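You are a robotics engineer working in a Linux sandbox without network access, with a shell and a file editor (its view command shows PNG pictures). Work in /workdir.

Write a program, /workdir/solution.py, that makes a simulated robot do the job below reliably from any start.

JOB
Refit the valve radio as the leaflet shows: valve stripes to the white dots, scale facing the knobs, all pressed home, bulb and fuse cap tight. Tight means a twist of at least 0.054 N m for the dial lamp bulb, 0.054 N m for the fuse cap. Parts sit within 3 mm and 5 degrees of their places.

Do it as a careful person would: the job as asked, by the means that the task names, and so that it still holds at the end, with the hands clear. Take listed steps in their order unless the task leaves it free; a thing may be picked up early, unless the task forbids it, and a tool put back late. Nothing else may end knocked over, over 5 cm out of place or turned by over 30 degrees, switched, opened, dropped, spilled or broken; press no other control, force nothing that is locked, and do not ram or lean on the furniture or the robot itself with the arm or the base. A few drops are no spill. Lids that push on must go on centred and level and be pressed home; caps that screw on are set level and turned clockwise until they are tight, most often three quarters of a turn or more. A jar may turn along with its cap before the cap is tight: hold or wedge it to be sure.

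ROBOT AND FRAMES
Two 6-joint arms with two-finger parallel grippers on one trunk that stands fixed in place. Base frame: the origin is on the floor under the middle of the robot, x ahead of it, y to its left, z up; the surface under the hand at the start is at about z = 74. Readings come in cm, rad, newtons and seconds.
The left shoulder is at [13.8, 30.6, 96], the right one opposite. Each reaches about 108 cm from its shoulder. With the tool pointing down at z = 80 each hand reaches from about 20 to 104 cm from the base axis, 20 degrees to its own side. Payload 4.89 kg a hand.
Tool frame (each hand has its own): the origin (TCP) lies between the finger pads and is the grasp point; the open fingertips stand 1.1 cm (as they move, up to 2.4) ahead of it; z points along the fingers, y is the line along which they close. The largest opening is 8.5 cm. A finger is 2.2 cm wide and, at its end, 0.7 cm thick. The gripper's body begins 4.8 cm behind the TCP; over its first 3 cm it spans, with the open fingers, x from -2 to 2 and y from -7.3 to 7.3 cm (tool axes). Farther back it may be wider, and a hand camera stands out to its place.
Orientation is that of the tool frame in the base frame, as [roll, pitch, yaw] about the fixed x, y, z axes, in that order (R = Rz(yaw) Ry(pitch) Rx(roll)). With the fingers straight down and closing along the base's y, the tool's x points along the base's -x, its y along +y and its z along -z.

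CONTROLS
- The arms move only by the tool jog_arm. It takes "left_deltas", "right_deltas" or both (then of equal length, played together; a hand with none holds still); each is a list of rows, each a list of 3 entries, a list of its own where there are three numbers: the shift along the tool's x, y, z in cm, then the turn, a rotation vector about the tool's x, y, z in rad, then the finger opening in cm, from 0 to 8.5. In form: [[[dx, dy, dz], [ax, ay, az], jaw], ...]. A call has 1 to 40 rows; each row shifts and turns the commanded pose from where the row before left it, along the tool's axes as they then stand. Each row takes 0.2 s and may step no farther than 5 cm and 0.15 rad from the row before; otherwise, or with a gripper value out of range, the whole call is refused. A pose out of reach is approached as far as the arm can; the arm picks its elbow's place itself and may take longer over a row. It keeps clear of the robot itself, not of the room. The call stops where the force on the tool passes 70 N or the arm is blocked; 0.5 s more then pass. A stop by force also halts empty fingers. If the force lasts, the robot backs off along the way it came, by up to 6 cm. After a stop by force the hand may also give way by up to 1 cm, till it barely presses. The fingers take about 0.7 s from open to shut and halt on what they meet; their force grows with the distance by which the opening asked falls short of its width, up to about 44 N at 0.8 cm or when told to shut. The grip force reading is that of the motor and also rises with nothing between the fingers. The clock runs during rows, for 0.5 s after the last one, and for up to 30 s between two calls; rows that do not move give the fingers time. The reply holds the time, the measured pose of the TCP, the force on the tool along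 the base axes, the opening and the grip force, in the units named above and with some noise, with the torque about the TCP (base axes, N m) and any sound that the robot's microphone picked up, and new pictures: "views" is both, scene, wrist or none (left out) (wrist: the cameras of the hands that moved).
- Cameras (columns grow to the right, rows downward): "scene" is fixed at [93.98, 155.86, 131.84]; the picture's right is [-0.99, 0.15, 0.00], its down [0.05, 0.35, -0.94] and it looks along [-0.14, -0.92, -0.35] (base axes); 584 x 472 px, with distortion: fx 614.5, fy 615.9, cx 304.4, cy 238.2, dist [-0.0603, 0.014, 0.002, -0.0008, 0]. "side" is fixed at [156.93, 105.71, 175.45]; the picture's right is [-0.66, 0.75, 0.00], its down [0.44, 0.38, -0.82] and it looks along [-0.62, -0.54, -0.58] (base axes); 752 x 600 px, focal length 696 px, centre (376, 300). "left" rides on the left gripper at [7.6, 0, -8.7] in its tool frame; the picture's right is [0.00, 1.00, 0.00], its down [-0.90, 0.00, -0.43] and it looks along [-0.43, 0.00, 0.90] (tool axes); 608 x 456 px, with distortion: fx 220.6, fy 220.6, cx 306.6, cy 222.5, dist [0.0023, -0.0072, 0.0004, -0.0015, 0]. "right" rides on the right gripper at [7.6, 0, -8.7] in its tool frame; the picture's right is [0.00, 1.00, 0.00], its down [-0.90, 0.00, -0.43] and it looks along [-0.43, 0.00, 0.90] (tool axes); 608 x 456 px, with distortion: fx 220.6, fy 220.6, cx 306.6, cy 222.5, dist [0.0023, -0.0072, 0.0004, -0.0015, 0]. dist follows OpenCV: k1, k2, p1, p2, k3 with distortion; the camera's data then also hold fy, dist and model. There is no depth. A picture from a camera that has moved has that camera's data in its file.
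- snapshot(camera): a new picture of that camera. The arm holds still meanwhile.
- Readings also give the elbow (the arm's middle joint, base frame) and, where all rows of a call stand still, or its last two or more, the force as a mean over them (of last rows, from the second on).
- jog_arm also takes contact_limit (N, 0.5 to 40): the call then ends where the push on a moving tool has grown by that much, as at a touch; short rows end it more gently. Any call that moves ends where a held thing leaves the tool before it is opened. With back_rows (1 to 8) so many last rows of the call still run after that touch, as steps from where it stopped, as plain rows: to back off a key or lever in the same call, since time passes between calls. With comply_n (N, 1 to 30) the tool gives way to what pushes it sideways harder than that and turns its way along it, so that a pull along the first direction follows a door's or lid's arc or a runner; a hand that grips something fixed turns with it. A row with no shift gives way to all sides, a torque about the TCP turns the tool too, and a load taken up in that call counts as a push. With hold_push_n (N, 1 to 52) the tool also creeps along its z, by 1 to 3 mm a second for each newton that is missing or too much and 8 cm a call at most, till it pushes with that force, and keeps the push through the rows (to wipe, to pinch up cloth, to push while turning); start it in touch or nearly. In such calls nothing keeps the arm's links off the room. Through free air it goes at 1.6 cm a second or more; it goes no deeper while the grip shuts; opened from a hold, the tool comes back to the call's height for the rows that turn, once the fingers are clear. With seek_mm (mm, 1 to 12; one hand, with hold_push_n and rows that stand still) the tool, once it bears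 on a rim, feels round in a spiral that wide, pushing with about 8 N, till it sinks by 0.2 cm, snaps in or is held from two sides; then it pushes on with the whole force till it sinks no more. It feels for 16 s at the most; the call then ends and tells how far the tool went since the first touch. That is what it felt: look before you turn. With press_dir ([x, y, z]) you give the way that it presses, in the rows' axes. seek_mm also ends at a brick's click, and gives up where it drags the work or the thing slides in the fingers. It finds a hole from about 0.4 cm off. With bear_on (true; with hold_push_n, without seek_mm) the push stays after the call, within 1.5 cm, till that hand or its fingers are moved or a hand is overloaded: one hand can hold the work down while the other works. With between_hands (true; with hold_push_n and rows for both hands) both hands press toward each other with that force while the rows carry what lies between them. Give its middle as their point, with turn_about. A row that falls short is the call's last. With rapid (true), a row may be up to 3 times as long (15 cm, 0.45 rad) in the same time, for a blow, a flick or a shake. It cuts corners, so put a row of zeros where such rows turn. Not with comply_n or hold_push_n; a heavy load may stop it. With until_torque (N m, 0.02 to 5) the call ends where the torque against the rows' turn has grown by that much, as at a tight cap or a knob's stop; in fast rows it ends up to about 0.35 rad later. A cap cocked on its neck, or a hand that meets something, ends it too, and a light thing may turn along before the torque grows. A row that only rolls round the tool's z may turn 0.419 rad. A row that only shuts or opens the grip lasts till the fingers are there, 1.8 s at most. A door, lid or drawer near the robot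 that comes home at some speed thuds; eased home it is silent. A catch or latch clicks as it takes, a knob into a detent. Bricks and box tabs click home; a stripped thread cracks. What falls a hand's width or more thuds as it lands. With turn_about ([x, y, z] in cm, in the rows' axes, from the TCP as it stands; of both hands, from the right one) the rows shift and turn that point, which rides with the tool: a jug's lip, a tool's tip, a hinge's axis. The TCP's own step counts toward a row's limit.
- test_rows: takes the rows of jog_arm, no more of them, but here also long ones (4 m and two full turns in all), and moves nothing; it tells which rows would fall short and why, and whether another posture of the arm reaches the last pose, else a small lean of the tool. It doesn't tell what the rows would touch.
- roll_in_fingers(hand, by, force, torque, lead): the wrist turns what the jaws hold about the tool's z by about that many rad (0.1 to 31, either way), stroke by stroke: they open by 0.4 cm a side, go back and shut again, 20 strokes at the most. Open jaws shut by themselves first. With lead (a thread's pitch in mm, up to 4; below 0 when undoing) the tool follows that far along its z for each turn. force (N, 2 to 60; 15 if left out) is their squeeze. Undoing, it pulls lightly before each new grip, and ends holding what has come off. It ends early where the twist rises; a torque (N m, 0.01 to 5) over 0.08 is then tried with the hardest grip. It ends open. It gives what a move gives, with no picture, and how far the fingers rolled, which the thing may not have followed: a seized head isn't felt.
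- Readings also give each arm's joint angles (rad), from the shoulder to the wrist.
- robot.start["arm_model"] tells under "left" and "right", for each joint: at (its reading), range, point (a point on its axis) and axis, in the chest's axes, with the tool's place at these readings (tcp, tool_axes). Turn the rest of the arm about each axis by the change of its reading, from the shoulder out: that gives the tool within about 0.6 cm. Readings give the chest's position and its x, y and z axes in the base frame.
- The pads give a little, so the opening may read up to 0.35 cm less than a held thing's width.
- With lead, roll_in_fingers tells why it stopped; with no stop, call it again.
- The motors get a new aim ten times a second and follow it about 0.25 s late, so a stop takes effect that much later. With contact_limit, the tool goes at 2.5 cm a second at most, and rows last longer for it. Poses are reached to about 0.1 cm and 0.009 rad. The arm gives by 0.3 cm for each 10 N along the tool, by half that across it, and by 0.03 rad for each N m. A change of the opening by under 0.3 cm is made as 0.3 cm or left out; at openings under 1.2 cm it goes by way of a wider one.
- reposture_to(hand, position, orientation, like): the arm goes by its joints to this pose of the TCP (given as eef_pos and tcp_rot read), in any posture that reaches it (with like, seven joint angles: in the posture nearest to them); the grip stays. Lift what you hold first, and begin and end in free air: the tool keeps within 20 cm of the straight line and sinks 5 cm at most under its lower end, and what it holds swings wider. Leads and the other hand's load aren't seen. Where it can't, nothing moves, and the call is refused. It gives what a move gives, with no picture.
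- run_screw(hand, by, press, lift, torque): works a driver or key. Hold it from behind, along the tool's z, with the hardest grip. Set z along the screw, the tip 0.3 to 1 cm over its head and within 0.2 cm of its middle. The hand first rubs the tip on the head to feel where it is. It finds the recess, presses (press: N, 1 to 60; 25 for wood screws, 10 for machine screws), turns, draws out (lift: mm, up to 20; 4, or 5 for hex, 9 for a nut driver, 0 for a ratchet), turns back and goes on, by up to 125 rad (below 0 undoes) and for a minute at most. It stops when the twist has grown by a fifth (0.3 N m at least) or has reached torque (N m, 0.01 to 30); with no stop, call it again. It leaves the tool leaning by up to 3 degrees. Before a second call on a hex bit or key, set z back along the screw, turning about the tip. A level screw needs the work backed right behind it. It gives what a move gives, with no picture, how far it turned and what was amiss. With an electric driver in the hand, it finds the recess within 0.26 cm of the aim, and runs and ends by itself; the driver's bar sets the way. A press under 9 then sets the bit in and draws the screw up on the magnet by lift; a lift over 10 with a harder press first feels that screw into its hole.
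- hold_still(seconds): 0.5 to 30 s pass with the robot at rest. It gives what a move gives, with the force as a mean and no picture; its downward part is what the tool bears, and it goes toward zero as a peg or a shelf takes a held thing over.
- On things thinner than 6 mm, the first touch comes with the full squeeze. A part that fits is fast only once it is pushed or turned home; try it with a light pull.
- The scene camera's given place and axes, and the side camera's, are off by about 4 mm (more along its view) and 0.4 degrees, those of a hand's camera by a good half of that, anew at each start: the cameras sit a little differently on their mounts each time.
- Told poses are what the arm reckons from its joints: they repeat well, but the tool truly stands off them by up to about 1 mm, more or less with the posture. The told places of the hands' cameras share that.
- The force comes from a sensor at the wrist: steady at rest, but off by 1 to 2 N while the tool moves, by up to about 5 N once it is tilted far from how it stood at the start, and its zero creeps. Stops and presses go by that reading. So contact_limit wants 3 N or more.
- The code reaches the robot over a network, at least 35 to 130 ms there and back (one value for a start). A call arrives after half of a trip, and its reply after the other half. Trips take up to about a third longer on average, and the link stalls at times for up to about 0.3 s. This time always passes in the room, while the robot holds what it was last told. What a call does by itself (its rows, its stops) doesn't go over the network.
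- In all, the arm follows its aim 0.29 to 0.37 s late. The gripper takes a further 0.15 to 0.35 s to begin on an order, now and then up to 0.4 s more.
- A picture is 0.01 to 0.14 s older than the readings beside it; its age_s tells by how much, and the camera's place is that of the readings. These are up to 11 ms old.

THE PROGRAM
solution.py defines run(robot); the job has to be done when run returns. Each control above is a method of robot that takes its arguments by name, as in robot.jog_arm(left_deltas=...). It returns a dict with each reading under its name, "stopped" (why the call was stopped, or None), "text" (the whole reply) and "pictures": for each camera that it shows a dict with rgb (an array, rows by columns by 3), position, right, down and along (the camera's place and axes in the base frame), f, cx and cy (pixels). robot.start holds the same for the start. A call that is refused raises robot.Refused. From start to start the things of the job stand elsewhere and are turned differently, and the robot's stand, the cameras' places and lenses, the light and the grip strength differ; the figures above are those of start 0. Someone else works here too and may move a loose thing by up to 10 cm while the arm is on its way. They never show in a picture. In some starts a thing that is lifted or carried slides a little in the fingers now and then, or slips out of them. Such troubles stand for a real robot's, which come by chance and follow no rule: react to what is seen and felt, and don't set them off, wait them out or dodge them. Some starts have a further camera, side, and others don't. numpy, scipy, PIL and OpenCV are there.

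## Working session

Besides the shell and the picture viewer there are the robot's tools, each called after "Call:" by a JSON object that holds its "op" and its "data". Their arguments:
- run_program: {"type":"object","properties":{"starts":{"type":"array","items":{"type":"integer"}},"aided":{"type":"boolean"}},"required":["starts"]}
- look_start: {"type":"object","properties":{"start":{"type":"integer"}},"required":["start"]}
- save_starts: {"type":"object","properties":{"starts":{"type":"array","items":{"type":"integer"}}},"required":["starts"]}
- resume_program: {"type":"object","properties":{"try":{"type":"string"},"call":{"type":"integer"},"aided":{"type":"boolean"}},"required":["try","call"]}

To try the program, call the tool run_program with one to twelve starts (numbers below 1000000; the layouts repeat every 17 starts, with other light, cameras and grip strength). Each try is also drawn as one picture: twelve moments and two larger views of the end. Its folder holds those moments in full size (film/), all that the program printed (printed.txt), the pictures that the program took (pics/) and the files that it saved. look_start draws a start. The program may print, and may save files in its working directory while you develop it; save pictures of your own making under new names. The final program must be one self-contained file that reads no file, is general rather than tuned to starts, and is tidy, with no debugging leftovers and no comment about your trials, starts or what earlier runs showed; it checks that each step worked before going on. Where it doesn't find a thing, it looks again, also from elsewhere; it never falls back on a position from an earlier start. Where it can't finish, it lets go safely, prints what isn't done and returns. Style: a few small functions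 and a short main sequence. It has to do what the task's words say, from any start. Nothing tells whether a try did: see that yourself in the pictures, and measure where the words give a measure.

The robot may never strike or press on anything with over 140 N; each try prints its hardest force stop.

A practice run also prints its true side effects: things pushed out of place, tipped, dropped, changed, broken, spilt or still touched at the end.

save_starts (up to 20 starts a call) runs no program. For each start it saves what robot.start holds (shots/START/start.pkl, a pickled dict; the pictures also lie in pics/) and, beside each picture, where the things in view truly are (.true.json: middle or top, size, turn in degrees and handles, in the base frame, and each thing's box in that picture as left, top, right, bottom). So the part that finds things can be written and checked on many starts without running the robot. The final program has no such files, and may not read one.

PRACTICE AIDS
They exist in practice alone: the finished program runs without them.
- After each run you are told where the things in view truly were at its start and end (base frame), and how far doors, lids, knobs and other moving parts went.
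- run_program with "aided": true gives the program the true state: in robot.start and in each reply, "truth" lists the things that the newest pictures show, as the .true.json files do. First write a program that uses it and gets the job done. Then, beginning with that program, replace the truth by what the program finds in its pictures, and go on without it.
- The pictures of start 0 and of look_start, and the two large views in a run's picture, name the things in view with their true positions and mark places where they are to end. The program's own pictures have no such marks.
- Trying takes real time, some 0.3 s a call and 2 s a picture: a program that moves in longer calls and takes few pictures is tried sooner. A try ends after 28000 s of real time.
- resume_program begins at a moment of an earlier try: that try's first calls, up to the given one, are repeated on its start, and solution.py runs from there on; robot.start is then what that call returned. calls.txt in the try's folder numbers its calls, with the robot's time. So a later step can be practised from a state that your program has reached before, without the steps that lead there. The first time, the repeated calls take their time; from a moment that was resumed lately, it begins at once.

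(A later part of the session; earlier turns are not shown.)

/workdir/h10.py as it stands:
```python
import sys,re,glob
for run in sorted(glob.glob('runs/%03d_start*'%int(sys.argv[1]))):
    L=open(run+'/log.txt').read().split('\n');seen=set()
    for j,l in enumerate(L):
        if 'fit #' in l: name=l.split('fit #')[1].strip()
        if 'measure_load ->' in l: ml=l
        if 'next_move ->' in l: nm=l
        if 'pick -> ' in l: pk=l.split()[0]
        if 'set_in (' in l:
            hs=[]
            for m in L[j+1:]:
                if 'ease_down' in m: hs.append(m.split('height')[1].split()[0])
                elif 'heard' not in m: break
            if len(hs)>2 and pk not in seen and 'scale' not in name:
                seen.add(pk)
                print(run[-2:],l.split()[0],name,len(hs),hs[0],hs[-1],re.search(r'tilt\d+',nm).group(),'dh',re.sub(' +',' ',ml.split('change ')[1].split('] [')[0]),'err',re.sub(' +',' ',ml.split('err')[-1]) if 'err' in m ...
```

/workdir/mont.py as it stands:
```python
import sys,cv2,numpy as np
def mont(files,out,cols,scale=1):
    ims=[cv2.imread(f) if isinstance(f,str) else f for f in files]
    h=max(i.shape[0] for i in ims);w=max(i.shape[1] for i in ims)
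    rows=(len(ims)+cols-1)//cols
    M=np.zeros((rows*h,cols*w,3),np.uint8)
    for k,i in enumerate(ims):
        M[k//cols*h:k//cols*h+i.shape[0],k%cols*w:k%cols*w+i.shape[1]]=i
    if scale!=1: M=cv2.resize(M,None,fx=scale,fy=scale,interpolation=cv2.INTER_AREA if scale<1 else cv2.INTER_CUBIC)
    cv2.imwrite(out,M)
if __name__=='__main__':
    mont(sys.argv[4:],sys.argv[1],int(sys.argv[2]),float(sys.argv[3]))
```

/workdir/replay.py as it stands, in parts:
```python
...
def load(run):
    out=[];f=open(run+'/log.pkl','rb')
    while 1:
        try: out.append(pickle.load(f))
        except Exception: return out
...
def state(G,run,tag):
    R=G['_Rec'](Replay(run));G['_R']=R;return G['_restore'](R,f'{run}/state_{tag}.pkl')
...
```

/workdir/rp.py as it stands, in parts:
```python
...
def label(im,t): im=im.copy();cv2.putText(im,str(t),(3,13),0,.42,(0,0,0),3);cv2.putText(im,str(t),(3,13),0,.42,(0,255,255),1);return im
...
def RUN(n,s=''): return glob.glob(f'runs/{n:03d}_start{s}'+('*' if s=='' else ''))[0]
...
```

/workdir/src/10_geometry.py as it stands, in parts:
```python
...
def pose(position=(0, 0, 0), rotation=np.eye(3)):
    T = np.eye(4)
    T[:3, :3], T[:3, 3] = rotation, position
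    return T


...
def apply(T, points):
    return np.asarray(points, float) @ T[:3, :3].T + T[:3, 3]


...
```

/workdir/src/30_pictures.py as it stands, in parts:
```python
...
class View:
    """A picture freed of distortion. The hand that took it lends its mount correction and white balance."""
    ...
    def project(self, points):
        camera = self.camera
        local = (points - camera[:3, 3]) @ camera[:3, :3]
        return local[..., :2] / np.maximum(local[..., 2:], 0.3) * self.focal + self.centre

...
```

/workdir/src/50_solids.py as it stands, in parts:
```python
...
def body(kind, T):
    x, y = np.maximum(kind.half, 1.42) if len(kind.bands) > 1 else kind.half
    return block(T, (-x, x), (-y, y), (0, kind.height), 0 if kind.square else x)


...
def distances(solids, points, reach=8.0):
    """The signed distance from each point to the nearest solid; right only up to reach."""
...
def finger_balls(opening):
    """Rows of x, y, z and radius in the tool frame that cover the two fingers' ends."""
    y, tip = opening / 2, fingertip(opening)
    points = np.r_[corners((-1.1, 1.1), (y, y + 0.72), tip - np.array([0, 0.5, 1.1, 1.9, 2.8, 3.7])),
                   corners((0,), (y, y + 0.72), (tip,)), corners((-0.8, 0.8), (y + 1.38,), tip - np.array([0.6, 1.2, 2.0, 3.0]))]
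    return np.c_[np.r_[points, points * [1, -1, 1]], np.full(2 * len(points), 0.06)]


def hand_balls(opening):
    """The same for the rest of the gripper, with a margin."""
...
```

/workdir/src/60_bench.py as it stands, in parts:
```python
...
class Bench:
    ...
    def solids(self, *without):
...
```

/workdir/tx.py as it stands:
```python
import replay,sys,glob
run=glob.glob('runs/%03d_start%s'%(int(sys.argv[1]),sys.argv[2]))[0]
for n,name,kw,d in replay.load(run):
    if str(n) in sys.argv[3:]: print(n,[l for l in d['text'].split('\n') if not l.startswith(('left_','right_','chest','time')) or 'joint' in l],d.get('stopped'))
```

```bash
cd /workdir && cat h11.py; python h11.py 029 2>&1 | cut -c1-220 | head -50; python h10.py 029 | cut -c1-200 | head -40
```

```text
from rp import *
import re
for run in sorted(glob.glob('runs/%03d_start*'%int(sys.argv[1]))):
    L=open(run+'/log.txt').read().split('\n');by=None
    for j,l in enumerate(L):
        if 'fit #' in l: name=l.split('fit #')[1].strip()
        if 'inspect -> ' in l: ins=l
        if '!! pick the fingers' in l:
            by=by or {e[0]:e for e in replay.load(run)};n=int(l.split()[0]);h='right' if int(run.split('start')[1])%17 in(5,9) else 'left'
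            d,d0=by[n][3],by[n-1][3];kw=by[n][2]
            if 'met' in l:
                rows=kw[h+'_deltas'];tot=np.linalg.norm(np.sum([r[0] for r in rows],0));went=np.linalg.norm(np.subtract(d[h+'_eef_pos'],d0[h+'_eef_pos']))
                R=Rotation.from_euler('xyz',d[h+'_tcp_rot']).as_matrix()
                x='left %.2f F %s Ftool %s tooltilt %.0f lean %.0f %s'%(tot-went,np.subtract(d[h+'_wrist_force'],d0[h+'_wrist_force']),np.subtract(d[h+'_wrist_force'],d0[h+'_wrist_force'])@R,np.degrees(np.arccos(-R[2,2])),np.degrees(np.arcsin(R[2,1])),d['stopped'][28:60])
            else: x='opening %.2f'%d0[h+'_opening']
            print(run[-2:],n,name,L[j-1].split('pick ')[-1].split(' goal')[0],re.sub(' +',' ',ins.split('-> ')[1].replace('roll_known','')),x)
35 733 4 capacitor tilt50 z4.9 x1.5 w3.06 sl0.4 c3.0 (71.67 61.85 75.53 ax-106 el0) True err[0. 0.06 0.03] tyaw-106.0 ttilt90 left 0.55 F [-0.8  0.3  0.8] Ftool [ 0.77 -0.34 -0.81] tooltilt 48 lean 30 ): the force on the
36 850 10 amplifier tilt30 z7.2 x1.4 w2.64 sl0.7 c4.1 (90.68 68.63 75.49 ax123 el-2) False err[-0.11 -0.02 -0.02] tyaw-156.0 ttilt92 left 0.28 F [-1.1  2.8  0.5] Ftool [-0.94 -0.58 -2.84] tooltilt 62 lean 1 ): the force 
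38 1188 7 output tilt130 z3.1 x2.1 w2.94 sl0.7 c7.1 (85.58 76.71 75.47 ax-45 el0) False err[ 0.06 -0.18 -0.03] tyaw45.0 ttilt90 left 1.15 F [-1.8  0.9  1. ] Ftool [ 0.75 -0.39 -2.08] tooltilt 42 lean 13 ): the force on t
38 1201 7 output tilt130 z3.1 x2.1 w2.94 sl0.7 c7.1 (85.57 76.72 75.47 ax-45 el0) False err[ 0.05 -0.17 -0.03] tyaw45.0 ttilt90 left 0.60 F [-0.9  0.5  0.5] Ftool [ 0.42 -0.24 -1.04] tooltilt 40 lean 5 ): the force on th
38 1214 7 output tilt130 z3.1 x2.1 w2.94 sl0.7 c7.7 (85.57 76.73 75.47 ax-45 el0) False err[ 0.05 -0.17 -0.03] tyaw45.0 ttilt90 left 1.43 F [-1.5  0.8  0.5] Ftool [ 0.85 -0.33 -1.52] tooltilt 43 lean 18 ): the force on t
38 1715 13 fuse tilt0 z4.3 x0.0 w0.58 sl0.7 c2.1 (42.69 15.06 74.80 up yaw-131 tilt0.0) True err[-1.01 0.56 -1.39] tyaw-131.0 ttilt0 opening 0.00
43 163 2 coil can tilt60 z4.5 x1.7 w2.96 sl0.7 c0.9 (93.89 -10.09 75.48 ax-136 el0) True err[-0.04 -0.13 -0.02] tyaw-35.0 ttilt90 left 0.59 F [-1.  -0.4  1.2] Ftool [ 0.26  0.4  -1.54] tooltilt 30 lean -0 d): the force o
43 176 2 coil can tilt60 z4.5 x1.7 w2.96 sl0.7 c0.9 (93.91 -10.10 75.48 ax-136 el0) True err[-0.02 -0.14 -0.02] tyaw-35.0 ttilt90 left 0.55 F [-0.4  0.1  0.1] Ftool [ 0.14  0.35 -0.2 ] tooltilt 30 lean 0 d): the force on
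43 189 2 coil can tilt60 z4.5 x1.7 w2.96 sl0.7 c0.9 (93.90 -10.10 75.48 ax-136 el0) True err[-0.03 -0.15 -0.02] tyaw-35.0 ttilt90 left 0.63 F [0.5 0.1 0.5] Ftool [-0.62 -0.28 -0.22] tooltilt 30 lean -0 d): the force on t
43 556 6 detector tilt30 z5.7 x1.0 w2.64 sl0.7 c3.5 (60.46 -55.91 75.53 ax-173 el-2) False err[-0.06 -0.13 0.02] tyaw-94.0 ttilt92 opening 1.40
43 574 6 detector tilt30 z5.7 x1.0 w2.64 sl0.7 c3.5 (60.45 -55.93 75.53 ax-173 el-2) False err[-0.07 -0.14 0.02] tyaw-94.0 ttilt92 opening 1.44
43 592 6 detector tilt30 z5.7 x1.0 w2.64 sl0.7 c3.5 (60.44 -55.91 75.53 ax-173 el-2) False err[-0.08 -0.12 0.02] tyaw-94.0 ttilt92 opening 1.44
45 1488 10 amplifier tilt130 z3.1 x2.1 w2.64 sl0.7 c7.6 (89.71 72.68 75.49 ax-41 el-2) False err[ 0.04 -0.02 -0.02] tyaw47.0 ttilt93 left 0.51 F [-0.2 -0.3  1.3] Ftool [ 0.83  0.4  -0.98] tooltilt 38 lean 2 ): the force 
47 1169 13 fuse tilt0 z4.3 x0.0 w0.58 sl0.7 c2.1 (47.62 6.67 74.80 up yaw-128 tilt0.0) True err[ 1.12 -0.73 -0.09] tyaw-127.0 ttilt89 opening 0.00
34 431 4 capacitor 19 1.54 1.27 tilt50 dh [-0. 0.01 0.29 err [-0.6 0.43 0.25] tyaw137.0 ttilt1 77.35 up yaw-135 tilt0.0
34 706 4 capacitor 19 1.29 1.27 tilt0 dh [ 0. 0.04 -0.03 err [-0. -0.04 -0.03] tyaw120.0 ttilt0 77.35 up yaw-135 tilt0.0
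34 983 4 capacitor 10 1.27 -0.01 tilt0 dh [ 0.01 0.04 -0.01 err [-0. -0.03 -0.04] tyaw118.0 ttilt0 77.35 up yaw-135 tilt0.0
34 1433 8 rectifier 12 1.24 0.16 tilt50 dh [ 0.28 -0.64 -0.01 err [0.14 0.02 0.03] tyaw-98.0 ttilt0 75.10 up yaw164 tilt0.0
34 1938 13 fuse 5 2.02 0.18 tilt0 dh [ 0.08 -0.32 0.01 err [-0.31 -0.1 0.14] tyaw-87.0 ttilt0 78.80 up yaw-90 tilt0.0
35 435 3 coil can 15 1.15 1.16 tilt40 dh [ 0.02 0.59 -0.09 err [-0.19 0.28 -0.2 ] tyaw135.0 ttilt2 77.35 up yaw45 tilt0.0
35 754 4 capacitor 19 1.03 1.28 tilt40 dh [-0.03 0.04 0.09 err [0.07 0.02 0.03] tyaw139.0 ttilt0 77.35 up yaw-135 tilt0.0
35 1288 7 output 19 1.28 1.24 tilt0 dh [-0.01 0.02 0.01 err [-0.01 -0. 0.09] tyaw-47.0 ttilt1 77.35 up yaw-135 tilt0.0
35 1732 8 rectifier 19 1.07 1.16 tilt0 dh [-0.01 0.01 0.03 err [ 0.05 0.01 -0.02] tyaw-41.0 ttilt0 77.35 up yaw-135 tilt0.0
35 2030 8 rectifier 19 1.15 1.11 tilt0 dh [-0. 0.01 -0.02 err [-0.01 0.01 -0.03] tyaw-44.0 ttilt0 77.35 up yaw-135 tilt0.0
35 2339 8 rectifier 4 1.16 -0.17 tilt0 dh [ 0.01 -0.02 0.  err [ 0.12 0.03 -0.06] tyaw-45.0 ttilt0 77.35 up yaw-135 tilt0.0
35 2416 9 mixer 8 1.31 0.02 tilt0 dh [-0.02 0.03 -0.  err [-0.02 0.11 0.03] tyaw-46.0 ttilt1 77.35 up yaw-135 tilt0.0
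35 2619 11 screening can 5 0.93 -0.09 tilt0 dh [-0.02 0.03 0.04 err [-0.05 -0. 0.05] tyaw-150.0 ttilt0 78.65 up yaw-150 tilt0.0
35 2706 12 screening can 5 0.79 -0.62 tilt0 dh [ 0. 0.01 -0.01 err [0.03 0.07 0.05] tyaw-121.0 ttilt0 78.65 up yaw-120 tilt0.0
36 313 4 capacitor 5 1.28 -0.05 tilt30 dh [-0.04 -0.03 0.07 err [-0.01 0.13 0.19] tyaw139.0 ttilt0 77.35 up yaw45 tilt0.0
36 1027 13 fuse 5 1.98 0.07 tilt0 dh [ 0.17 -0.29 0.  err [-0.28 -0.11 0.01] tyaw-105.0 ttilt1 78.80 up yaw-105 tilt0.0
37 337 2 coil can 4 3.90 2.65 tilt0 dh [0. 0. 0. err [ 0.27 -0.33 1.08] tyaw131.0 ttilt5 76.20 up yaw131 tilt0.0
42 319 3 coil can 4 1.31 0.09 tilt40 dh [-0.01 0.33 0.02 err [-0.33 0.24 0.06] tyaw135.0 ttilt0 77.35 up yaw45 tilt0.0
42 427 4 capacitor 19 1.31 1.31 tilt40 dh [ 0.05 -0.01 -0.03 err [-0. 0.07 0.06] tyaw108.0 ttilt0 77.35 up yaw45 tilt0.0
42 689 4 capacitor 19 1.28 1.28 tilt0 dh [ 0.02 -0.02 -0.05 err [-0.02 -0.05 -0.01] tyaw108.0 ttilt1 77.35 up yaw45 tilt0.0
42 963 4 capacitor 19 1.26 1.26 tilt0 dh [-0. -0. -0.07 err [-0.04 -0.03 0.02] tyaw109.0 ttilt0 77.35 up yaw45 tilt0.0
42 1326 6 detector 8 1.23 -0.10 tilt0 dh [-0.01 -0.04 -0.  err [0.04 0.03 0.03] tyaw-43.0 ttilt1 77.35 up yaw-135 tilt0.0
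42 1817 13 fuse 12 2.03 0.05 tilt0 dh [ 0.17 -0.3 -0.01 err [-0.38 -0.03 0.04] tyaw-105.0 ttilt1 78.80 up yaw-105 tilt0.0
42 1979 14 plug 7 1.27 -0.04 tilt50 dh [ 0. -0.38 0.01 err [ 0.25 -0.18 -0.03] tyaw135.0 ttilt0 77.35 up yaw45 tilt0.0
43 289 4 capacitor 3 1.17 0.01 tilt30 dh [-0.06 0.05 0.06 err [ 0.04 -0.04 0. ] tyaw10.0 ttilt1  77.35 up yaw94 tilt0.0
43 697 8 rectifier 19 1.26 1.25 tilt15 dh [-0.05 0.03 0.03 err [-0.06 -0.11 0.01] tyaw-176.0 ttilt1  77.35 up yaw94 tilt0.0
43 1196 13 fuse 11 1.93 0.03 tilt0 dh [ 0.36 0. -0.01 err [-0.41 -0.01 -0.05] tyaw169.0 ttilt0  78.80 up yaw169 tilt0.0
45 210 2 coil can 12 1.33 0.02 tilt50 dh [0.01 0.39 0.04 err [-0.44 -0.29 -0.02] tyaw-147.0 ttilt1 77.35 up yaw122 tilt0.0
45 451 3 coil can 5 1.33 0.09 tilt50 dh [-0.01 0.34 0.  err [-0.2 -0.18 -0.01] tyaw-146.0 ttilt0 77.35 up yaw122 tilt0.0
45 536 4 capacitor 19 1.27 1.28 tilt60 dh [-0.03 0.04 -0.02 err [-0.01 -0.05 -0.01] tyaw-160.0 ttilt0 77.35 up yaw123 tilt0.0
46 882 10 amplifier 9 1.18 0.04 tilt0 dh [-0.05 0.06 0.01 err [-0.01 0.06 0.08] tyaw-45.0 ttilt1 77.35 up yaw-135 tilt0.0
47 902 13 fuse 12 1.91 0.59 tilt0 dh [ 0.11 -0.42 0.04 err [-0.1 -0.13 -0.06] tyaw-91.0 ttilt0 78.80 up yaw-90 tilt0.0
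47 1198 14 plug 15 1.35 1.31 tilt50 dh [0.01 0.3 0.02 err [-0.27 0.25 0.03] tyaw134.0 ttilt0 77.35 up yaw44 tilt0.0
48 251 3 coil can 11 1.22 0.54 tilt50 dh [-0. -0.05 -0.02 err [-0.2 0.12 -0.05] tyaw135.0 ttilt3 77.35 up yaw45 tilt0.0
48 518 3 coil can 4 1.97 0.02 tilt0 dh [-0. 0.36 0.03 err [-0.25 0.16 0.61] tyaw134.0 ttilt0 77.35 up yaw45 tilt0.0
48 852 7 output 19 0.73 0.77 tilt130 dh [ 0.03 -0.06 -0.71 err [-0.75 -0.51 0.78] tyaw105.0 ttilt90 75.47 ax16 el0
48 2102 13 fuse 8 1.68 -0.38 tilt0 dh [ 0.25 -0.43 -0.5  err [-0.55 -0.17 -0.24] tyaw-106.0 ttilt0 78.80 up yaw-105 tilt0.0
48 2340 15 fuse cap 4 1.26 0.29 tilt0 dh [ 0. -0. 0. err  80.50 up yaw-120 tilt0.0
48 2438 15 fuse cap 5 1.29 0.32 tilt60 dh [-0.01 -0.01 0.01 err  80.50 up yaw150 tilt0.0
49 395 2 coil can 4 1.38 0.08 tilt40 dh [ 0.01 -0.04 0.03 err [0.02 0.01 0.06] tyaw135.0 ttilt0 77.35 up yaw45 tilt0.0
```

```bash
cd /workdir && grep -h -o "stopped[^|]*|" runs/030*/log.txt | sed 's/[0-9.-]\+/N/g' | sort | uniq -c | sort -rn | head; grep -h -A1 "first seek" runs/030*/log.txt | cut -c1-420 | head -8; grep -h -B1 RES runs/030*/log.txt | grep -v RES | grep -o "\[[^[]*\]$" | head -12 | tr '\n' ' '; grep -n "def fingertip" -A4 src/*.py
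```

```text
 130  250s c 67   first seek H 0.50 left joints allow a turn about the tool's z of: [2.793, -3.142] | the left tool went since the first touch: [-0.08, -0.04, -0.62] | stopped in row 3 (left hand): it sank and bears again, or is held from two sides; the commanded pose is now the measured one
 136  259s c 67   centre (75.89 25.88 77.35 up yaw-138 tilt0.0) goal (75.95 25.96 77.35 up yaw-135 tilt0.0)
--
  83  175s c 66   first seek H 1.04 left joints allow a turn about the tool's z of: [2.269, -3.665] | the left tool went since the first touch: [-0.12, -0.22, -0.27]
  85  179s c 66         tw 0.20 H 1.09 None [5.2 8.1 9.2] [ 0.51 -0.34  0.13]
--
  93  207s c 66   first seek H 1.09 left joints allow a turn about the tool's z of: [2.618, -3.491] | the left tool went since the first touch: [0.05, -0.08, -0.01]
  95  211s c 66         tw 0.20 H 1.07 None [-0.6  2.   7.9] [ 0.12 -0.02  0.06]
[0.1 1.1 0.7] [0.5 0.3 0.9] [-2.  -0.4  7.1] [2.2 0.  6.5] [-0.3 -0.3  1.1] [ 0.2 -0.2 -1.7] [-1.1 -0.2  8.1] [-0.6  0.6  2.2] [0.4 1.8 6.1] [-3.3 -5.   9. ] [1.9 2.1 6.6] [-0.3  0.6  1.8] src/30_pictures.py:6:def fingertip(opening):
src/30_pictures.py-7-    """How far the fingertips stand ahead of the TCP."""
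src/30_pictures.py-8-    return np.sqrt(5.75 ** 2 - (opening / 2 - 0.57) ** 2) - 3.3
src/30_pictures.py-9-
src/30_pictures.py-10-
```

```bash
cd /workdir && cat rp.py | head -60; python tx.py 029 43 163 | cut -c1-400
```

```text
import replay,numpy as np,cv2,sys,pickle,glob,time
from mont import mont
G=replay.env();globals().update({k:v for k,v in G.items() if k[:2]!='__'});P=G['_p']
def label(im,t): im=im.copy();cv2.putText(im,str(t),(3,13),0,.42,(0,0,0),3);cv2.putText(im,str(t),(3,13),0,.42,(0,255,255),1);return im
def draw(view,items=(),zoom=3,half=None,centre=None,gamma=.7):
    im=(255*(view.rgb/255)**gamma).astype('u1')[:,:,::-1]
    if half:
        c=np.round(view.project(np.array(centre,float))).astype(int);o=c-half
        im=cv2.warpAffine(im,np.array([[1.,0,-o[0]],[0,1,-o[1]]]),(2*half,2*half))
    else:o=np.zeros(2)
    im=cv2.resize(im,None,fx=zoom,fy=zoom,interpolation=cv2.INTER_CUBIC)
    for pieces,T in items:
        pts,n=outline(view,pieces,T)
        for u in (view.project(apply(T,pts))-o+.5)*zoom-.5:
            if 0<=u[0]<im.shape[1]-1 and 0<=u[1]<im.shape[0]-1: im[int(u[1]+.5),int(u[0]+.5)]=(0,255,0)
    return im
def pk(f): return pickle.load(open(f,'rb'))
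def RUN(n,s=''): return glob.glob(f'runs/{n:03d}_start{s}'+('*' if s=='' else ''))[0]
def dr(view,items=(),zoom=4,half=50,centre=None,gamma=.7):
    im=draw(view,items,zoom,half,centre,gamma);m=(im==(0,255,0)).all(-1);im[cv2.dilate(m.astype('u1'),np.ones((2,2)))>0]=(0,255,0);return im
def ST(n,s,tag):
    run=RUN(n,s);return run,replay.state(G,run,tag)
163 ['left_joint angles: [-0.899, -0.749, 0.0, 2.011, 1.262, 1.566, -0.899]', 'right_joint angles: [0.091, 1.037, 0.0, 1.166, 2.634, 1.251, -0.606]', "right joints allow a turn about the tool's z of: [3.665, -2.443]", "stopped in row 13 (right hand): the force on the tool changed by as much as was asked; the commanded pose now lies on the row's line, as far along as the tool got"] stopped in row 1
```

```bash
cd /workdir && cat > h12.py <<'E'
from rp import *
ims=[]
for s,n in ((43,163),(35,733),(36,850),(38,1201),(45,1488)):
    run=RUN(29,s);by={e[0]:e for e in replay.load(run)}
    tag=max(int(f.split('_n')[-1][:-4]) for f in glob.glob(run+'/state_n*.pkl') if int(f.split('_n')[-1][:-4])<n)
    b=replay.state(G,run,'n%d'%tag);h=b.hand.name;d=by[n][3];rows=by[n][2][h+'_deltas']
    T=pose(d[h+'_eef_pos'],Rotation.from_euler('xyz',d[h+'_tcp_rot']).as_matrix());op=d[h+'_opening']
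    part=min([p for p in b.parts if p.T is not None],key=lambda p:np.linalg.norm(p.middle-T[:3,3]))
    fb=apply(T,finger_balls(op)[:,:3]);hb=hand_balls(op)
    print(s,part.name,'rows',len(rows),d['stopped'][:12],'open',op,'lowest finger %.2f'%fb[:,2].min(),'fingers-others %.2f'%distances([x for x in b.solids(part)],fb).min(),'fingers-part %.2f'%distances([body(part.kind,part.T)],fb+0).min(),
      'hand %.2f'%(distances(b.solids(part),apply(T,hb[:,:3]))-hb[:,3]).min(),hb[(distances(b.solids(part),apply(T,hb[:,:3]))-hb[:,3]).argmin()],'hand-part %.2f'%(distances([body(part.kind,part.T)],apply(T,hb[:,:3]))-hb[:,3]).min(),'F',d[h+'_wrist_force'],by[n-1][3][h+'_wrist_force'],'tq',d[h+'_torque'],by[n-1][3][h+'_torque'])
    k=max(i for i in by if i<n and by[i][1]=='snapshot');pic=by[k][3]['pictures'][h]
    rgb=pic['rgb'] if not isinstance(pic['rgb'],bytes) else cv2.imdecode(np.frombuffer(pic['rgb'],'u1'),1)
    im=np.ascontiguousarray((255*(rgb/255)**.7).astype('u1')[:,:,::-1])
    e=by[k][3];v=View(dict(pic,rgb=rgb),b.hand,pose(e[h+'_eef_pos'],Rotation.from_euler('xyz',e[h+'_tcp_rot']).as_matrix()),op)
    for u in v.project(fb): cv2.circle(im,tuple(int(x) for x in u),1,(0,255,0),-1)
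    ims.append(label(cv2.resize(im[100:400,140:480],None,fx=1.5,fy=1.5),s))
cv2.imwrite('v/a.png',np.vstack([np.hstack(ims[:3]),np.hstack(ims[3:]+[ims[0]*0])]))
E
python h12.py
```

```text
43 coil can rows 13 stopped in r open 4.32 lowest finger 75.25 fingers-others 0.35 fingers-part 0.66 hand 1.09 [  8.4   0.  -10.2   2.8] hand-part 1.58 F [-0.4, -1.0, 0.9] [0.6, -0.6, -0.3] tq [0.13, 0.02, 0.04] [0.16, 0.08, 0.05]Traceback (most recent call last):
  File "/workdir/h12.py", line 15, in <module>
    e=by[k][3];v=View(dict(pic,rgb=rgb),b.hand,pose(e[h+'_eef_pos'],Rotation.from_euler('xyz',e[h+'_tcp_rot']).as_matrix()),op)
                                                    ~^^^^^^^^^^^^^^
KeyError: 'right_eef_pos'
```

View /workdir/v/a.png

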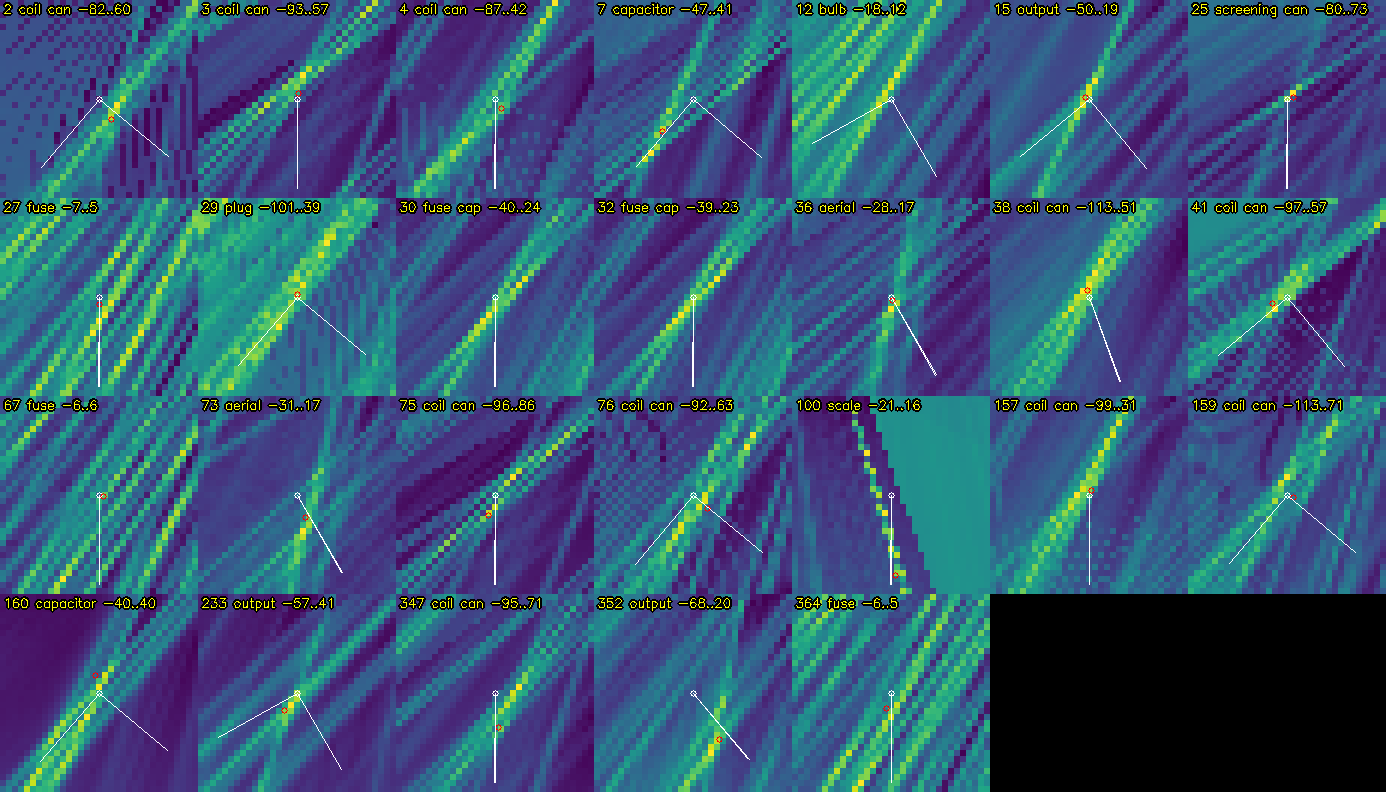

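```bash
cd /workdir && sed -i 's/e=by\[k\]\[3\];v=View/e=by[k-1][3];v=View/' h12.py && python h12.py
```

```text
43 coil can rows 13 stopped in r open 4.32 lowest finger 75.25 fingers-others 0.35 fingers-part 0.66 hand 1.09 [  8.4   0.  -10.2   2.8] hand-part 1.58 F [-0.4, -1.0, 0.9] [0.6, -0.6, -0.3] tq [0.13, 0.02, 0.04] [0.16, 0.08, 0.05]
35 capacitor rows 14 stopped in r open 3.84 lowest finger 73.84 fingers-others -0.16 fingers-part -0.16 hand 1.60 [-0.5  -4.47 -2.81  1.05] hand-part 1.45 F [-1.2, 0.0, -1.6] [-0.4, -0.3, -2.4] tq [0.23, -0.26, -0.12] [0.21, -0.22, -0.07]
36 amplifier rows 13 stopped in r open 4.08 lowest finger 74.82 fingers-others 0.24 fingers-part 0.57 hand 1.94 [-1.05 -2.79 -2.24  1.05] hand-part 1.94 F [-3.3, 5.6, 0.8] [-2.2, 2.8, 0.3] tq [-0.2, -0.1, 0.02] [-0.23, -0.08, 0.02]
38 output rows 14 stopped in r open 4.33 lowest finger 75.45 fingers-others 0.31 fingers-part 0.64 hand 2.80 [  0.    0.  -19.5   5.2] hand-part 2.16 F [0.2, -3.0, -1.3] [1.1, -3.5, -1.8] tq [0.2, -0.11, 0.22] [0.25, -0.01, 0.21]
45 amplifier rows 14 stopped in r open 4.03 lowest finger 75.42 fingers-others 0.17 fingers-part 0.48 hand 2.37 [-1.05  2.77 -2.23  1.05] hand-part 2.02 F [-0.2, -0.9, 2.1] [0.0, -0.6, 0.8] tq [0.16, 0.11, 0.11] [0.06, 0.06, 0.06]
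```

View /workdir/v/a.png

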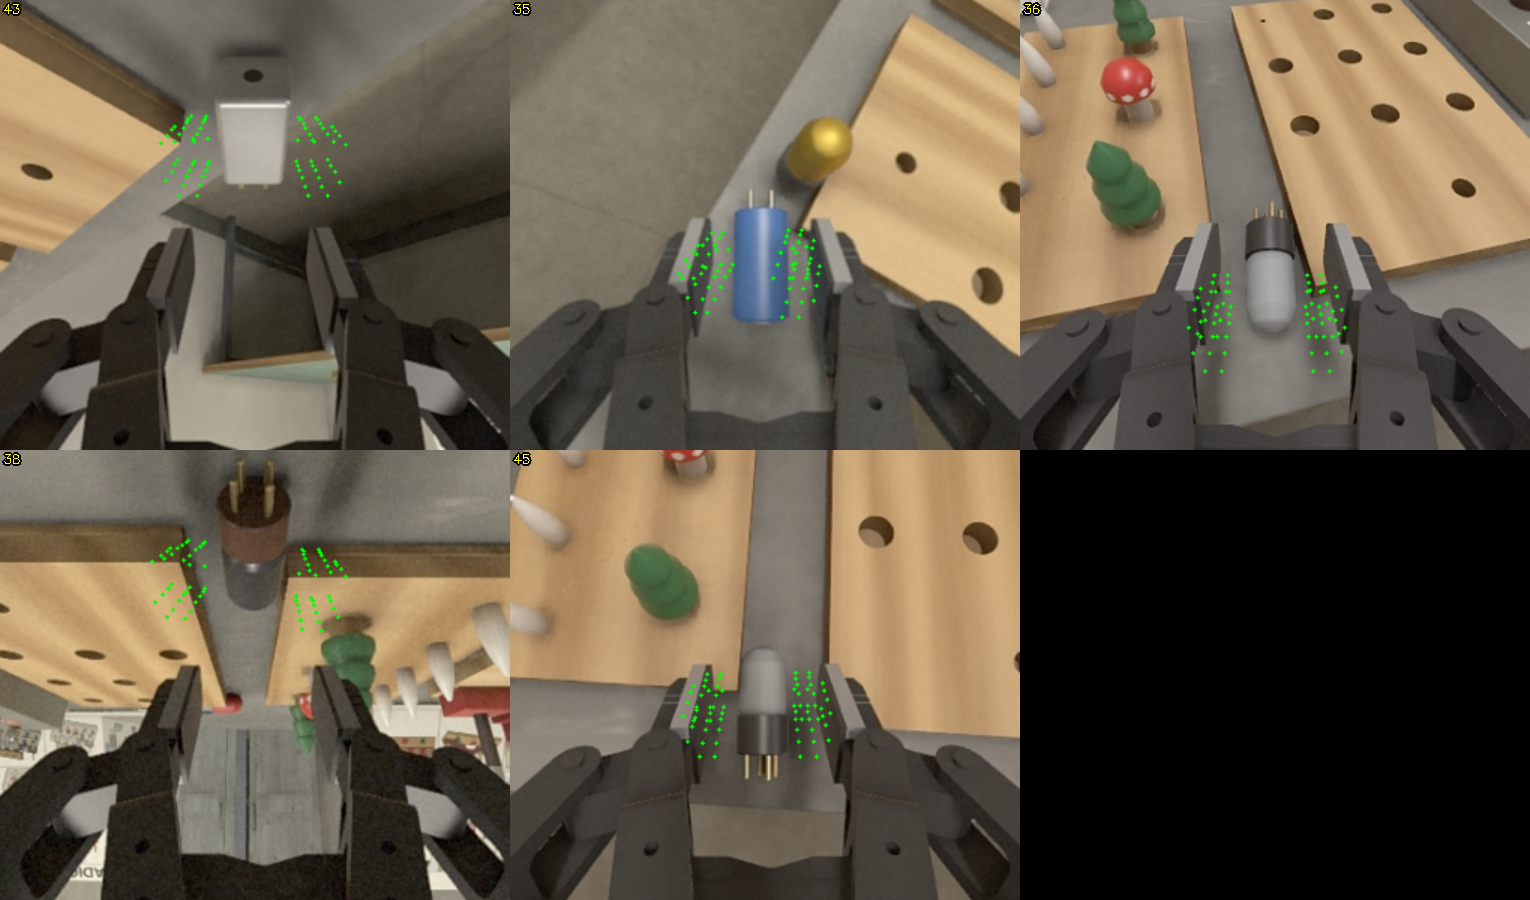

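```bash
cd /workdir && tail -qn1 runs/029_start*/log.txt | cut -c1-60; cat src/40_fitting.py; sed -n 1,167p src/45_finding.py
```

```text
2352 3625s c151     ease_down -> height 0.05 lever [-0.21  0
3112 4482s c229     ease_down -> height 0.07 lever [-0.85 -0
1323 2214s c 94     ease_down -> height -0.04 lever [-0.32 -
1678 2070s c 63 GAVE UP knob 
1938 3341s c179     ease_down -> height 0.04 lever [-1.25 -0
2253 3273s c146     ease_down -> height 0.09 lever [-0.29  0
1599 2583s c147     ease_down -> height -0.08 lever [-0.67 -
2130 3308s c176     ease_down -> height -0.03 lever [-0.11  
1450 2427s c121     ease_down -> height -0.02 lever [-0.63  
1610 2560s c127     ease_down -> height 0.03 lever [-0.73 -0
2744 4073s c277     ease_down -> height -0.06 lever [-0.31  
1717 2600s c203 GAVE UP knob 
# ---------------------------------------------------------------- fitting models to pictures

def in_sight(view, points, solids):
    """Which of the points no solid hides from the camera."""
    runs = np.array([0.7, 1.5, 2.5, 4.0, 6.0, 9.0])[:, None]
    return (distances(solids, points + runs[..., None] * unit(view.camera[:3, 3] - points), 1.0) > 0.04 * runs).all(0)


def outline(view, pieces, T, spacing=2.5):
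    """Model points on the outlines that the view shows, with their outward normals in the picture."""
    cover, eye, found = view.hidden.copy(), apply(inverse(T), view.camera[:3, 3]), []
    for vertices in sorted(pieces, key=lambda piece: np.linalg.norm(piece.mean(0) - eye)):
        pixels = view.project(apply(T, vertices))
        ring = cv2.convexHull(pixels.astype(np.float32), returnPoints=False)[:, 0]
        ring = np.r_[ring, ring[0]]
        sides = np.diff(pixels[ring], axis=0) + 1e-9
        run = np.r_[0, np.cumsum(np.linalg.norm(sides, axis=1))]
        if 6 < run[-1] < 4000:
            at = np.arange(spacing / 2, run[-1], spacing)
            points = np.stack([np.interp(at, run, vertices[ring, axis]) for axis in range(3)], -1)
            normals = unit(sides[np.searchsorted(run, at) - 1][:, ::-1] * [1, -1])
            spots = view.project(apply(T, points))
            free = (sample(cover, spots + 1.5 * normals, 1) == 0) & (sample(cover, spots - 1.5 * normals, 1) == 0)
            found.append((points[free], normals[free]))
        if np.ptp(vertices[:, 2]) > 0 or np.ptp(vertices[:, 0]) < 10:
            fill(cover, pixels, 1)
    return [np.concatenate(column) for column in zip(*found)] if found else (np.zeros((0, 3)), np.zeros((0, 2)))


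def nearest_edges(view, pixels, normals, reach):
    """The edge next to each pixel along its normal, and a weight for its contrast."""
    steps = np.arange(-reach - 1.5, reach + 1.6, 0.5)
    line = pixels[:, None] + steps[None, :, None] * normals[:, None]
    along = (normals[:, ::-1] * [1, -1])[:, None]
    profile = np.sqrt(sum(sample(view.rgb, line + k * along) for k in (-1, 0, 1)) / 3 / view.hand.grey + 0.05)
    slope = np.linalg.norm(profile[:, 3:] - profile[:, :-3], axis=2)
    middle = (steps[3:] + steps[:-3]) / 2
    before, here, after = slope[:, :-2], slope[:, 1:-1], slope[:, 2:]
    merit = np.sqrt(here) * ((here > before) & (here >= after)) * np.exp(-(middle[1:-1] / reach) ** 2)
    pick = np.arange(len(pixels)), merit.argmax(1)
    nudge = 0.25 * (before - after)[pick] / np.minimum((before - 2 * here + after)[pick], -1e-6)
    weight = np.clip((here[pick] - 0.03) / 0.08, 0, 1) * (merit[pick] > 0)
    return pixels + (middle[1:-1][pick[1]] + nudge.clip(-0.5, 0.5))[:, None] * normals, weight


def fit_edges(views, pieces, place, slack, reaches=(6, 4, 2.5, 2), solids=()):
    """Finds the numbers n for which the model at place(n, view) lies on the pictures' edges.

    slack tells how far each number may be from zero. Also gives the share of the outline that met an edge."""
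    numbers, share = np.zeros(len(slack)), 0.0
    for reach in reaches:
        marks = []
        for view in views:
            T = place(numbers, view)
            points, normals = outline(view, pieces, T)
            seen = in_sight(view, apply(T, points), solids) if len(solids) else slice(None)
            points, normals = points[seen], normals[seen]
            if len(points) > 8:
                marks.append((view, points, normals, *nearest_edges(view, view.project(apply(T, points)), normals, reach)))
        if not marks:
            return numbers, 0.0
        weights = np.concatenate([mark[4] for mark in marks])

        def misses(n):
            return np.concatenate([dot(view.project(apply(place(n, view), points)) - edges, normals)
                                   for view, points, normals, edges, _ in marks])

        for _ in range(4):
            miss = misses(numbers)
            slopes = np.stack([misses(numbers + 1e-4 * e) - miss for e in np.eye(len(slack))], 1) / 1e-4
            weighted = slopes.T * weights / (1 + (miss / (0.3 * reach)) ** 2)
            prior = 1 / np.asarray(slack, float) ** 2
            numbers = numbers - np.linalg.solve(weighted @ slopes + np.diag(prior), weighted @ miss + prior * numbers)
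        share = np.mean((abs(misses(numbers)) < 1.0) & (weights > 0.2))
    return numbers, share


def nudged(T, n):
    """T moved on its level by n = (x, y, yaw)."""
    return shift(*T[:3, 3]) @ flat(n[0], n[1], 0, n[2]) @ pose(rotation=T[:3, :3])


def fit_flat(views, pieces, T, reaches=(6, 4, 2.5, 2), solids=(), slack=(1.0, 1.0, 0.3)):
    """Refines the pose of a thing that rests on a level surface."""
    n, share = fit_edges(views, pieces, lambda n, view: nudged(T, n), slack, reaches, solids)
    return nudged(T, n), share


class Chart:
    """The odds of the materials on level planes round a place, merged from several views."""

    def __init__(self, views, middle, reach, cell=0.25):
        self.views, self.cell, self.levels = views, cell, {}
        self.xs, self.ys = (middle[axis] + np.arange(-reach, reach, cell) for axis in range(2))

    def odds(self, z, colour):
        z = round(z, 1)
        if z not in self.levels:
            points = plane_points(shift(z=z), self.xs, self.ys).astype(np.float32)
            total, weights = np.zeros(points.shape[:2] + (len(COLOURS),), np.float32), np.full(points.shape[:2], 1e-3, np.float32)
            for view in self.views:
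                rays, pixels = view.camera[:3, 3] - points, view.project(points)
                weight = (rays[..., 2] ** 2 / dot(rays, rays)) ** 4 * (30 / rays[..., 2]) ** 2
                seen = view.shows(pixels) & (weight > 0.003)
                if seen.any():
                    total[seen] += colour_odds(view.tones(pixels[seen])) * weight[seen, None]
                    weights[seen] += weight[seen]
            self.levels[z] = (total / weights[..., None]).astype(np.float16)
        return odds_of(self.levels[z], colour)

    def match(self, look, yaws, count=1, apart=3.0, allowed=True):
        """The best (score, x, y, yaw) for a look: a list of (colour, level, points, weight)."""
        radius = int(max(np.linalg.norm(term[2], axis=1).max() for term in look) / self.cell) + 2
        maps = {term[:2]: self.odds(term[1], term[0]) for term in look}
        scores = []
        for yaw in yaws:
            kernels = {key: np.zeros((2 * radius + 1,) * 2, np.float32) for key in maps}
            for colour, z, points, weight in look:
                column, row = np.round(apply(turn(Z * yaw), points)[:, :2] / self.cell + radius).astype(int).T
                np.add.at(kernels[colour, z], (row, column), weight / len(points))
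            scores.append(sum(cv2.filter2D(maps[key], -1, kernels[key], borderType=cv2.BORDER_CONSTANT) for key in maps))
        best, best_yaw = np.max(scores, 0), np.asarray(yaws)[np.argmax(scores, 0)]
        best[~np.broadcast_to(allowed, best.shape)] = -1
        found = []
        for _ in range(count):
            row, column = np.unravel_index(best.argmax(), best.shape)
            found.append((best[row, column], self.xs[column], self.ys[row], best_yaw[row, column]))
            best[np.hypot(*np.meshgrid(self.xs - self.xs[column], self.ys - self.ys[row])) < apart] = -1
        return found


# ---------------------------------------------------------------- finding parts

def lying(kind, x, y, z, yaw, roll=0.0):
    """The pose of a part that lies with its middle at (x, y, z) and its top toward yaw; at roll 0 its -y side is down."""
    dip = 0.03 if len(kind.bands) > 1 and kind.half[0] < 1.42 else 0.0
    return flat(x, y, z + 2 * dip, yaw) @ turn(Y * (np.pi / 2 + dip)) @ turn(Z * (np.pi / 2 + roll)) @ shift(z=-kind.height / 2)


def middle_of(kind, T):
    return apply(T, Z * kind.height / 2)


def is_upright(T):
    return bool(T[2, 2] > 0.9)


def lying_look(kind, z):
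    """Bare metal is much like the table and counts little."""
    width, length, look = 2 * min(kind.half), kind.height, []
    coloured = [band for band in kind.bands if band[0] != METAL]
    for materials, low, high in kind.bands:
        inside = area((low + high - length) / 2, 0, max(high - low - 0.7, 0.4), max(width - 0.9, 0.4))
        look.append((materials, z, inside, 0.2 if materials == METAL else 1 / len(coloured)))
    for materials, low, high in coloured:
        look.append((materials, z, border((low + high - length) / 2, 0, high - low + 1.6, 2 * max(kind.half) + 1.4), -1 / len(coloured)))
    return look + [("brass ochre wood", z, area(0.6 - length / 2, 0, 0.6, 1.4), 0.15 * bool(kind.pins))]


def standing_look(kind, foot):
    rounds = [(materials, round(foot + kind.height - 0.4), radius) for materials, radius in kind.top]
    rounds += [(materials, round(foot + (low + high) / 2), min(kind.half) / 2) for materials, low, high in kind.bands[:1]]
    return ([(materials, z, disc(0, 0, radius), 1 / len(rounds)) for materials, z, radius in rounds]
            + [(materials, z, disc(0, 0, max(kind.half) + 1), -1 / len(rounds)) for materials, z, _ in rounds])


def likeness(views, kind, T, solids=()):
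    """How much the pictures show the part's materials where it would be. A side that hardly shows counts little."""
    ends = kind.top if is_upright(T) or not kind.bands else ()
    skins = [(materials, disc(0, 0, radius) + Z * (kind.height - 0.1), Z) for materials, radius in ends]
    for materials, low, high in kind.bands:
        normals = lathe([(0, 1)] * 4)
        skins.append((materials, normals * (*kind.half, 0) + Z * np.repeat(np.linspace(low + 0.4, high - 0.4, 4), 32)[:, None], normals))
    sums = np.full((len(skins), 2), 1e-6)
    for view in views:
        eye = apply(inverse(T), view.camera[:3, 3])
        for row, (materials, points, normals) in zip(sums, skins):
            pixels = view.project(apply(T, points))
            weights = (dot(unit(eye - points), normals) - 0.4).clip(0) * view.shows(pixels) / len(points)
            weights *= in_sight(view, apply(T, points) + 0.2 * Z, solids)
            row += weights @ odds_of(colour_odds(view.tones(pixels)), materials), weights.sum()
    trust = (sums[:, 1] / max(len(views), 1) / 0.05).clip(0, 1)
    return float(np.prod((0.03 + 0.96 * sums[:, 0] / sums[:, 1]) ** (trust / max(trust.sum(), 1))))


def best_views(views, point, count, solids=()):
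    """The views that show the point nearest and most from above."""
    cube = point + 2 * corners(*[(-1, 1)] * 3)
    near = sorted(views, key=lambda view: np.linalg.norm((view.camera[:3, 3] - point) * [1.4, 1.4, 1]))
    showing = (view for view in near if view.shows(view.project(cube)).mean() > 0.6 and in_sight(view, point[None] + 0.7 * Z, solids))
    return list(itertools.islice(showing, count))


def refit(views, kind, T, solids=()):
    """Refines the pose of a resting part, and rates it from 0 to 1."""
    middle = middle_of(kind, T)
    views = best_views(views, middle, 3, solids)
    if not views:
        return T, 0.0
    centre, spins = shift(*middle), len(kind.pins) > 1 and not kind.square and not is_upright(T)
    place = lambda n, view=None: nudged(centre, n) @ inverse(centre) @ T @ turn(Z * n[3] * spins)
    turns = kind.square or not is_upright(T)
    n, share = fit_edges(views, kind.pieces, place, (1.0, 1.0, 0.3 if turns else 1e-4, 0.5), (6, 3.5, 2, 2), solids)
    return place(n), share * likeness(views, kind, place(n), solids)


def is_missing(view, kind, T, solids=()):
    """Whether the picture shows neither the part's colours nor its edges at T, though it should."""
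    if not best_views([view], middle_of(kind, T), 1, solids) or 0.3 < likeness([view], kind, T, solids) < 1:
        return False
    return fit_flat([view], kind.pieces, T, (3, 2), solids, (0.05, 0.05, 0.01))[1] < 0.4


def guesses(chart, kind, floor, has_room):
    """Rough poses of the part wherever the chart looks like it. floor(points) gives the level that a part rests on there."""
    levels = floor(plane_points(np.eye(4), chart.xs, chart.ys))
    flat_ones, upright_ones = [], []
    for level in np.unique(levels[np.isfinite(levels)]):
        allowed, weight = levels == level, 1.0 if level == TABLE_Z else 0.75
        for half, roll in {kind.half[0]: np.pi / 2, kind.half[1]: 0.0}.items() if kind.bands else ():
            look, roll = lying_look(kind, round(2 * (level + (1.4 if kind.square else 1) * half)) / 2), roll if kind.square else 0.6
            flat_ones += [(weight * score, lying(kind, x, y, level + half, yaw, roll))
                          for score, x, y, yaw in chart.match(look, compass(24), 10, 2.5, allowed)]
        if min(kind.half) > 0.9:
            upright_ones += [(score, shift(x, y, level)) for score, x, y, _ in chart.match(standing_look(kind, level), [0], 4, 2.5, allowed)]
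    best = lambda found: [T for score, T in sorted(found, key=lambda item: -item[0]) if score > 0.15 and has_room(T)]
    return best(flat_ones)[:6] + best(upright_ones)[:2 if kind.bands else 4]


def swung(kind, T, angle):
    """The pose turned about the upright through the middle of the part's first band."""
    centre = shift(*apply(T, Z * sum(kind.bands[0][1:]) / 2))
    return centre @ turn(Z * angle) @ inverse(centre) @ T


def turned_round(kind, T):
    """The other poses that have nearly the same coloured body."""
    if is_upright(T):
        return [T @ turn(Z * a) for a in (0.4, 0.8, 1.2, 1.6, 2.0, 2.4, 2.8)[:7 if kind.symmetry == 2 else 3]] if kind.square and kind.pins else []
    if not kind.bands or len(kind.bands) > 1 and kind.bands[1][0] != METAL:
        return []
    return [swung(kind, T, a) for a in compass(2 if kind.bands[0][2] > 5 else 16 if kind.height > 5 else 8)[1:]]


def best_fit(views, kind, T, solids=()):
    """The best refined (pose, rating) among T and its turned forms. Where both ends look alike, the pins decide."""
    views = best_views(views, middle_of(kind, T), 3, solids)
    if likeness(views, kind, T, solids) < 0.2:
        return T, 0.0
    T, rating = max((refit(views, kind, other, solids) for other in [T] + turned_round(kind, T)), key=lambda fit: fit[1])
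    T, rating = max((T, rating), refit(views, kind, T, solids), key=lambda fit: fit[1])
    if kind.symmetry > 1 and not is_upright(T):
        pins = lambda T: max(pin_edges(views, kind, T @ turn(Z * roll)) for roll in ((0,) if kind.square else compass(12)[:6]))
        T = max(T, refit(views, kind, swung(kind, T, np.pi), solids)[0], key=pins)
    return T, rating


def stripe_roll(views, T, solids=()):
    """The turn about a valve's axis that brings its -y side to the white stripe, or None if no view shows the stripe."""
    angles = compass(180)
    normals = np.stack([np.sin(angles), -np.cos(angles), 0 * angles], -1)
    points = 1.43 * normals + np.array([1.7, 2.0, 2.3, 2.6])[:, None, None] * Z
    best = (0.25, None)
    for view in views:
        pixels, rays = view.project(apply(T, points)), unit(apply(inverse(T), view.camera[:3, 3]) - points)
        facing = dot(rays, normals)
        seen = (facing > 0.2) & (facing < 0.93) & view.shows(pixels) & in_sight(view, apply(T, points).reshape(-1, 3), solids).reshape(facing.shape)
        tones = view.tones(pixels)
        light = cv2.blur(tones[..., 0] - abs(tones[..., 1:]).sum(-1) / 2, (3, 1))
        ridge = (light - np.maximum(np.roll(light, 6, 1), np.roll(light, -6, 1))) * seen
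        ridge = np.sort(ridge, 0)[:3].mean(0)
        best = max(best, (ridge.max(), angles[ridge.argmax()]), key=lambda item: item[0])
    return best[1]


def pin_edges(views, kind, T):
    """How much more of the pins' outline lies on edges than chance would have it."""
    score = 0.0
    for view in views:
        points, normals = outline(view, kind.pieces, T, 1.5)
        on_pins = (points[:, 2] < PIN - 0.1) & (np.hypot(*points[:, :2].T) < 1.1)
        pixels = view.project(apply(T, points[on_pins]))
        edges, weights = nearest_edges(view, pixels, normals[on_pins], 2)
        score += (weights * np.exp(-dot(edges - pixels, normals[on_pins]) ** 2) - 0.35).sum()
    return score


def pin_roll(views, kind, T):
    """The turn about a round part's axis at which its pins meet the most edges, or None if they hardly show."""
    found = []
    for roll in compass(24)[:24 // kind.symmetry]:
        place = lambda n, view=None: T @ flat(n[0], n[1], 0, roll + n[2])
        n = fit_edges(views, kind.pieces[:1] + kind.pieces[-len(kind.pins):], place, (0.05, 0.05, 0.2), (3, 2))[0]
        found.append((pin_edges(views, kind, place(n)), roll + n[2]))
    score, roll = max(found)
    return roll if score > 2 else None
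```

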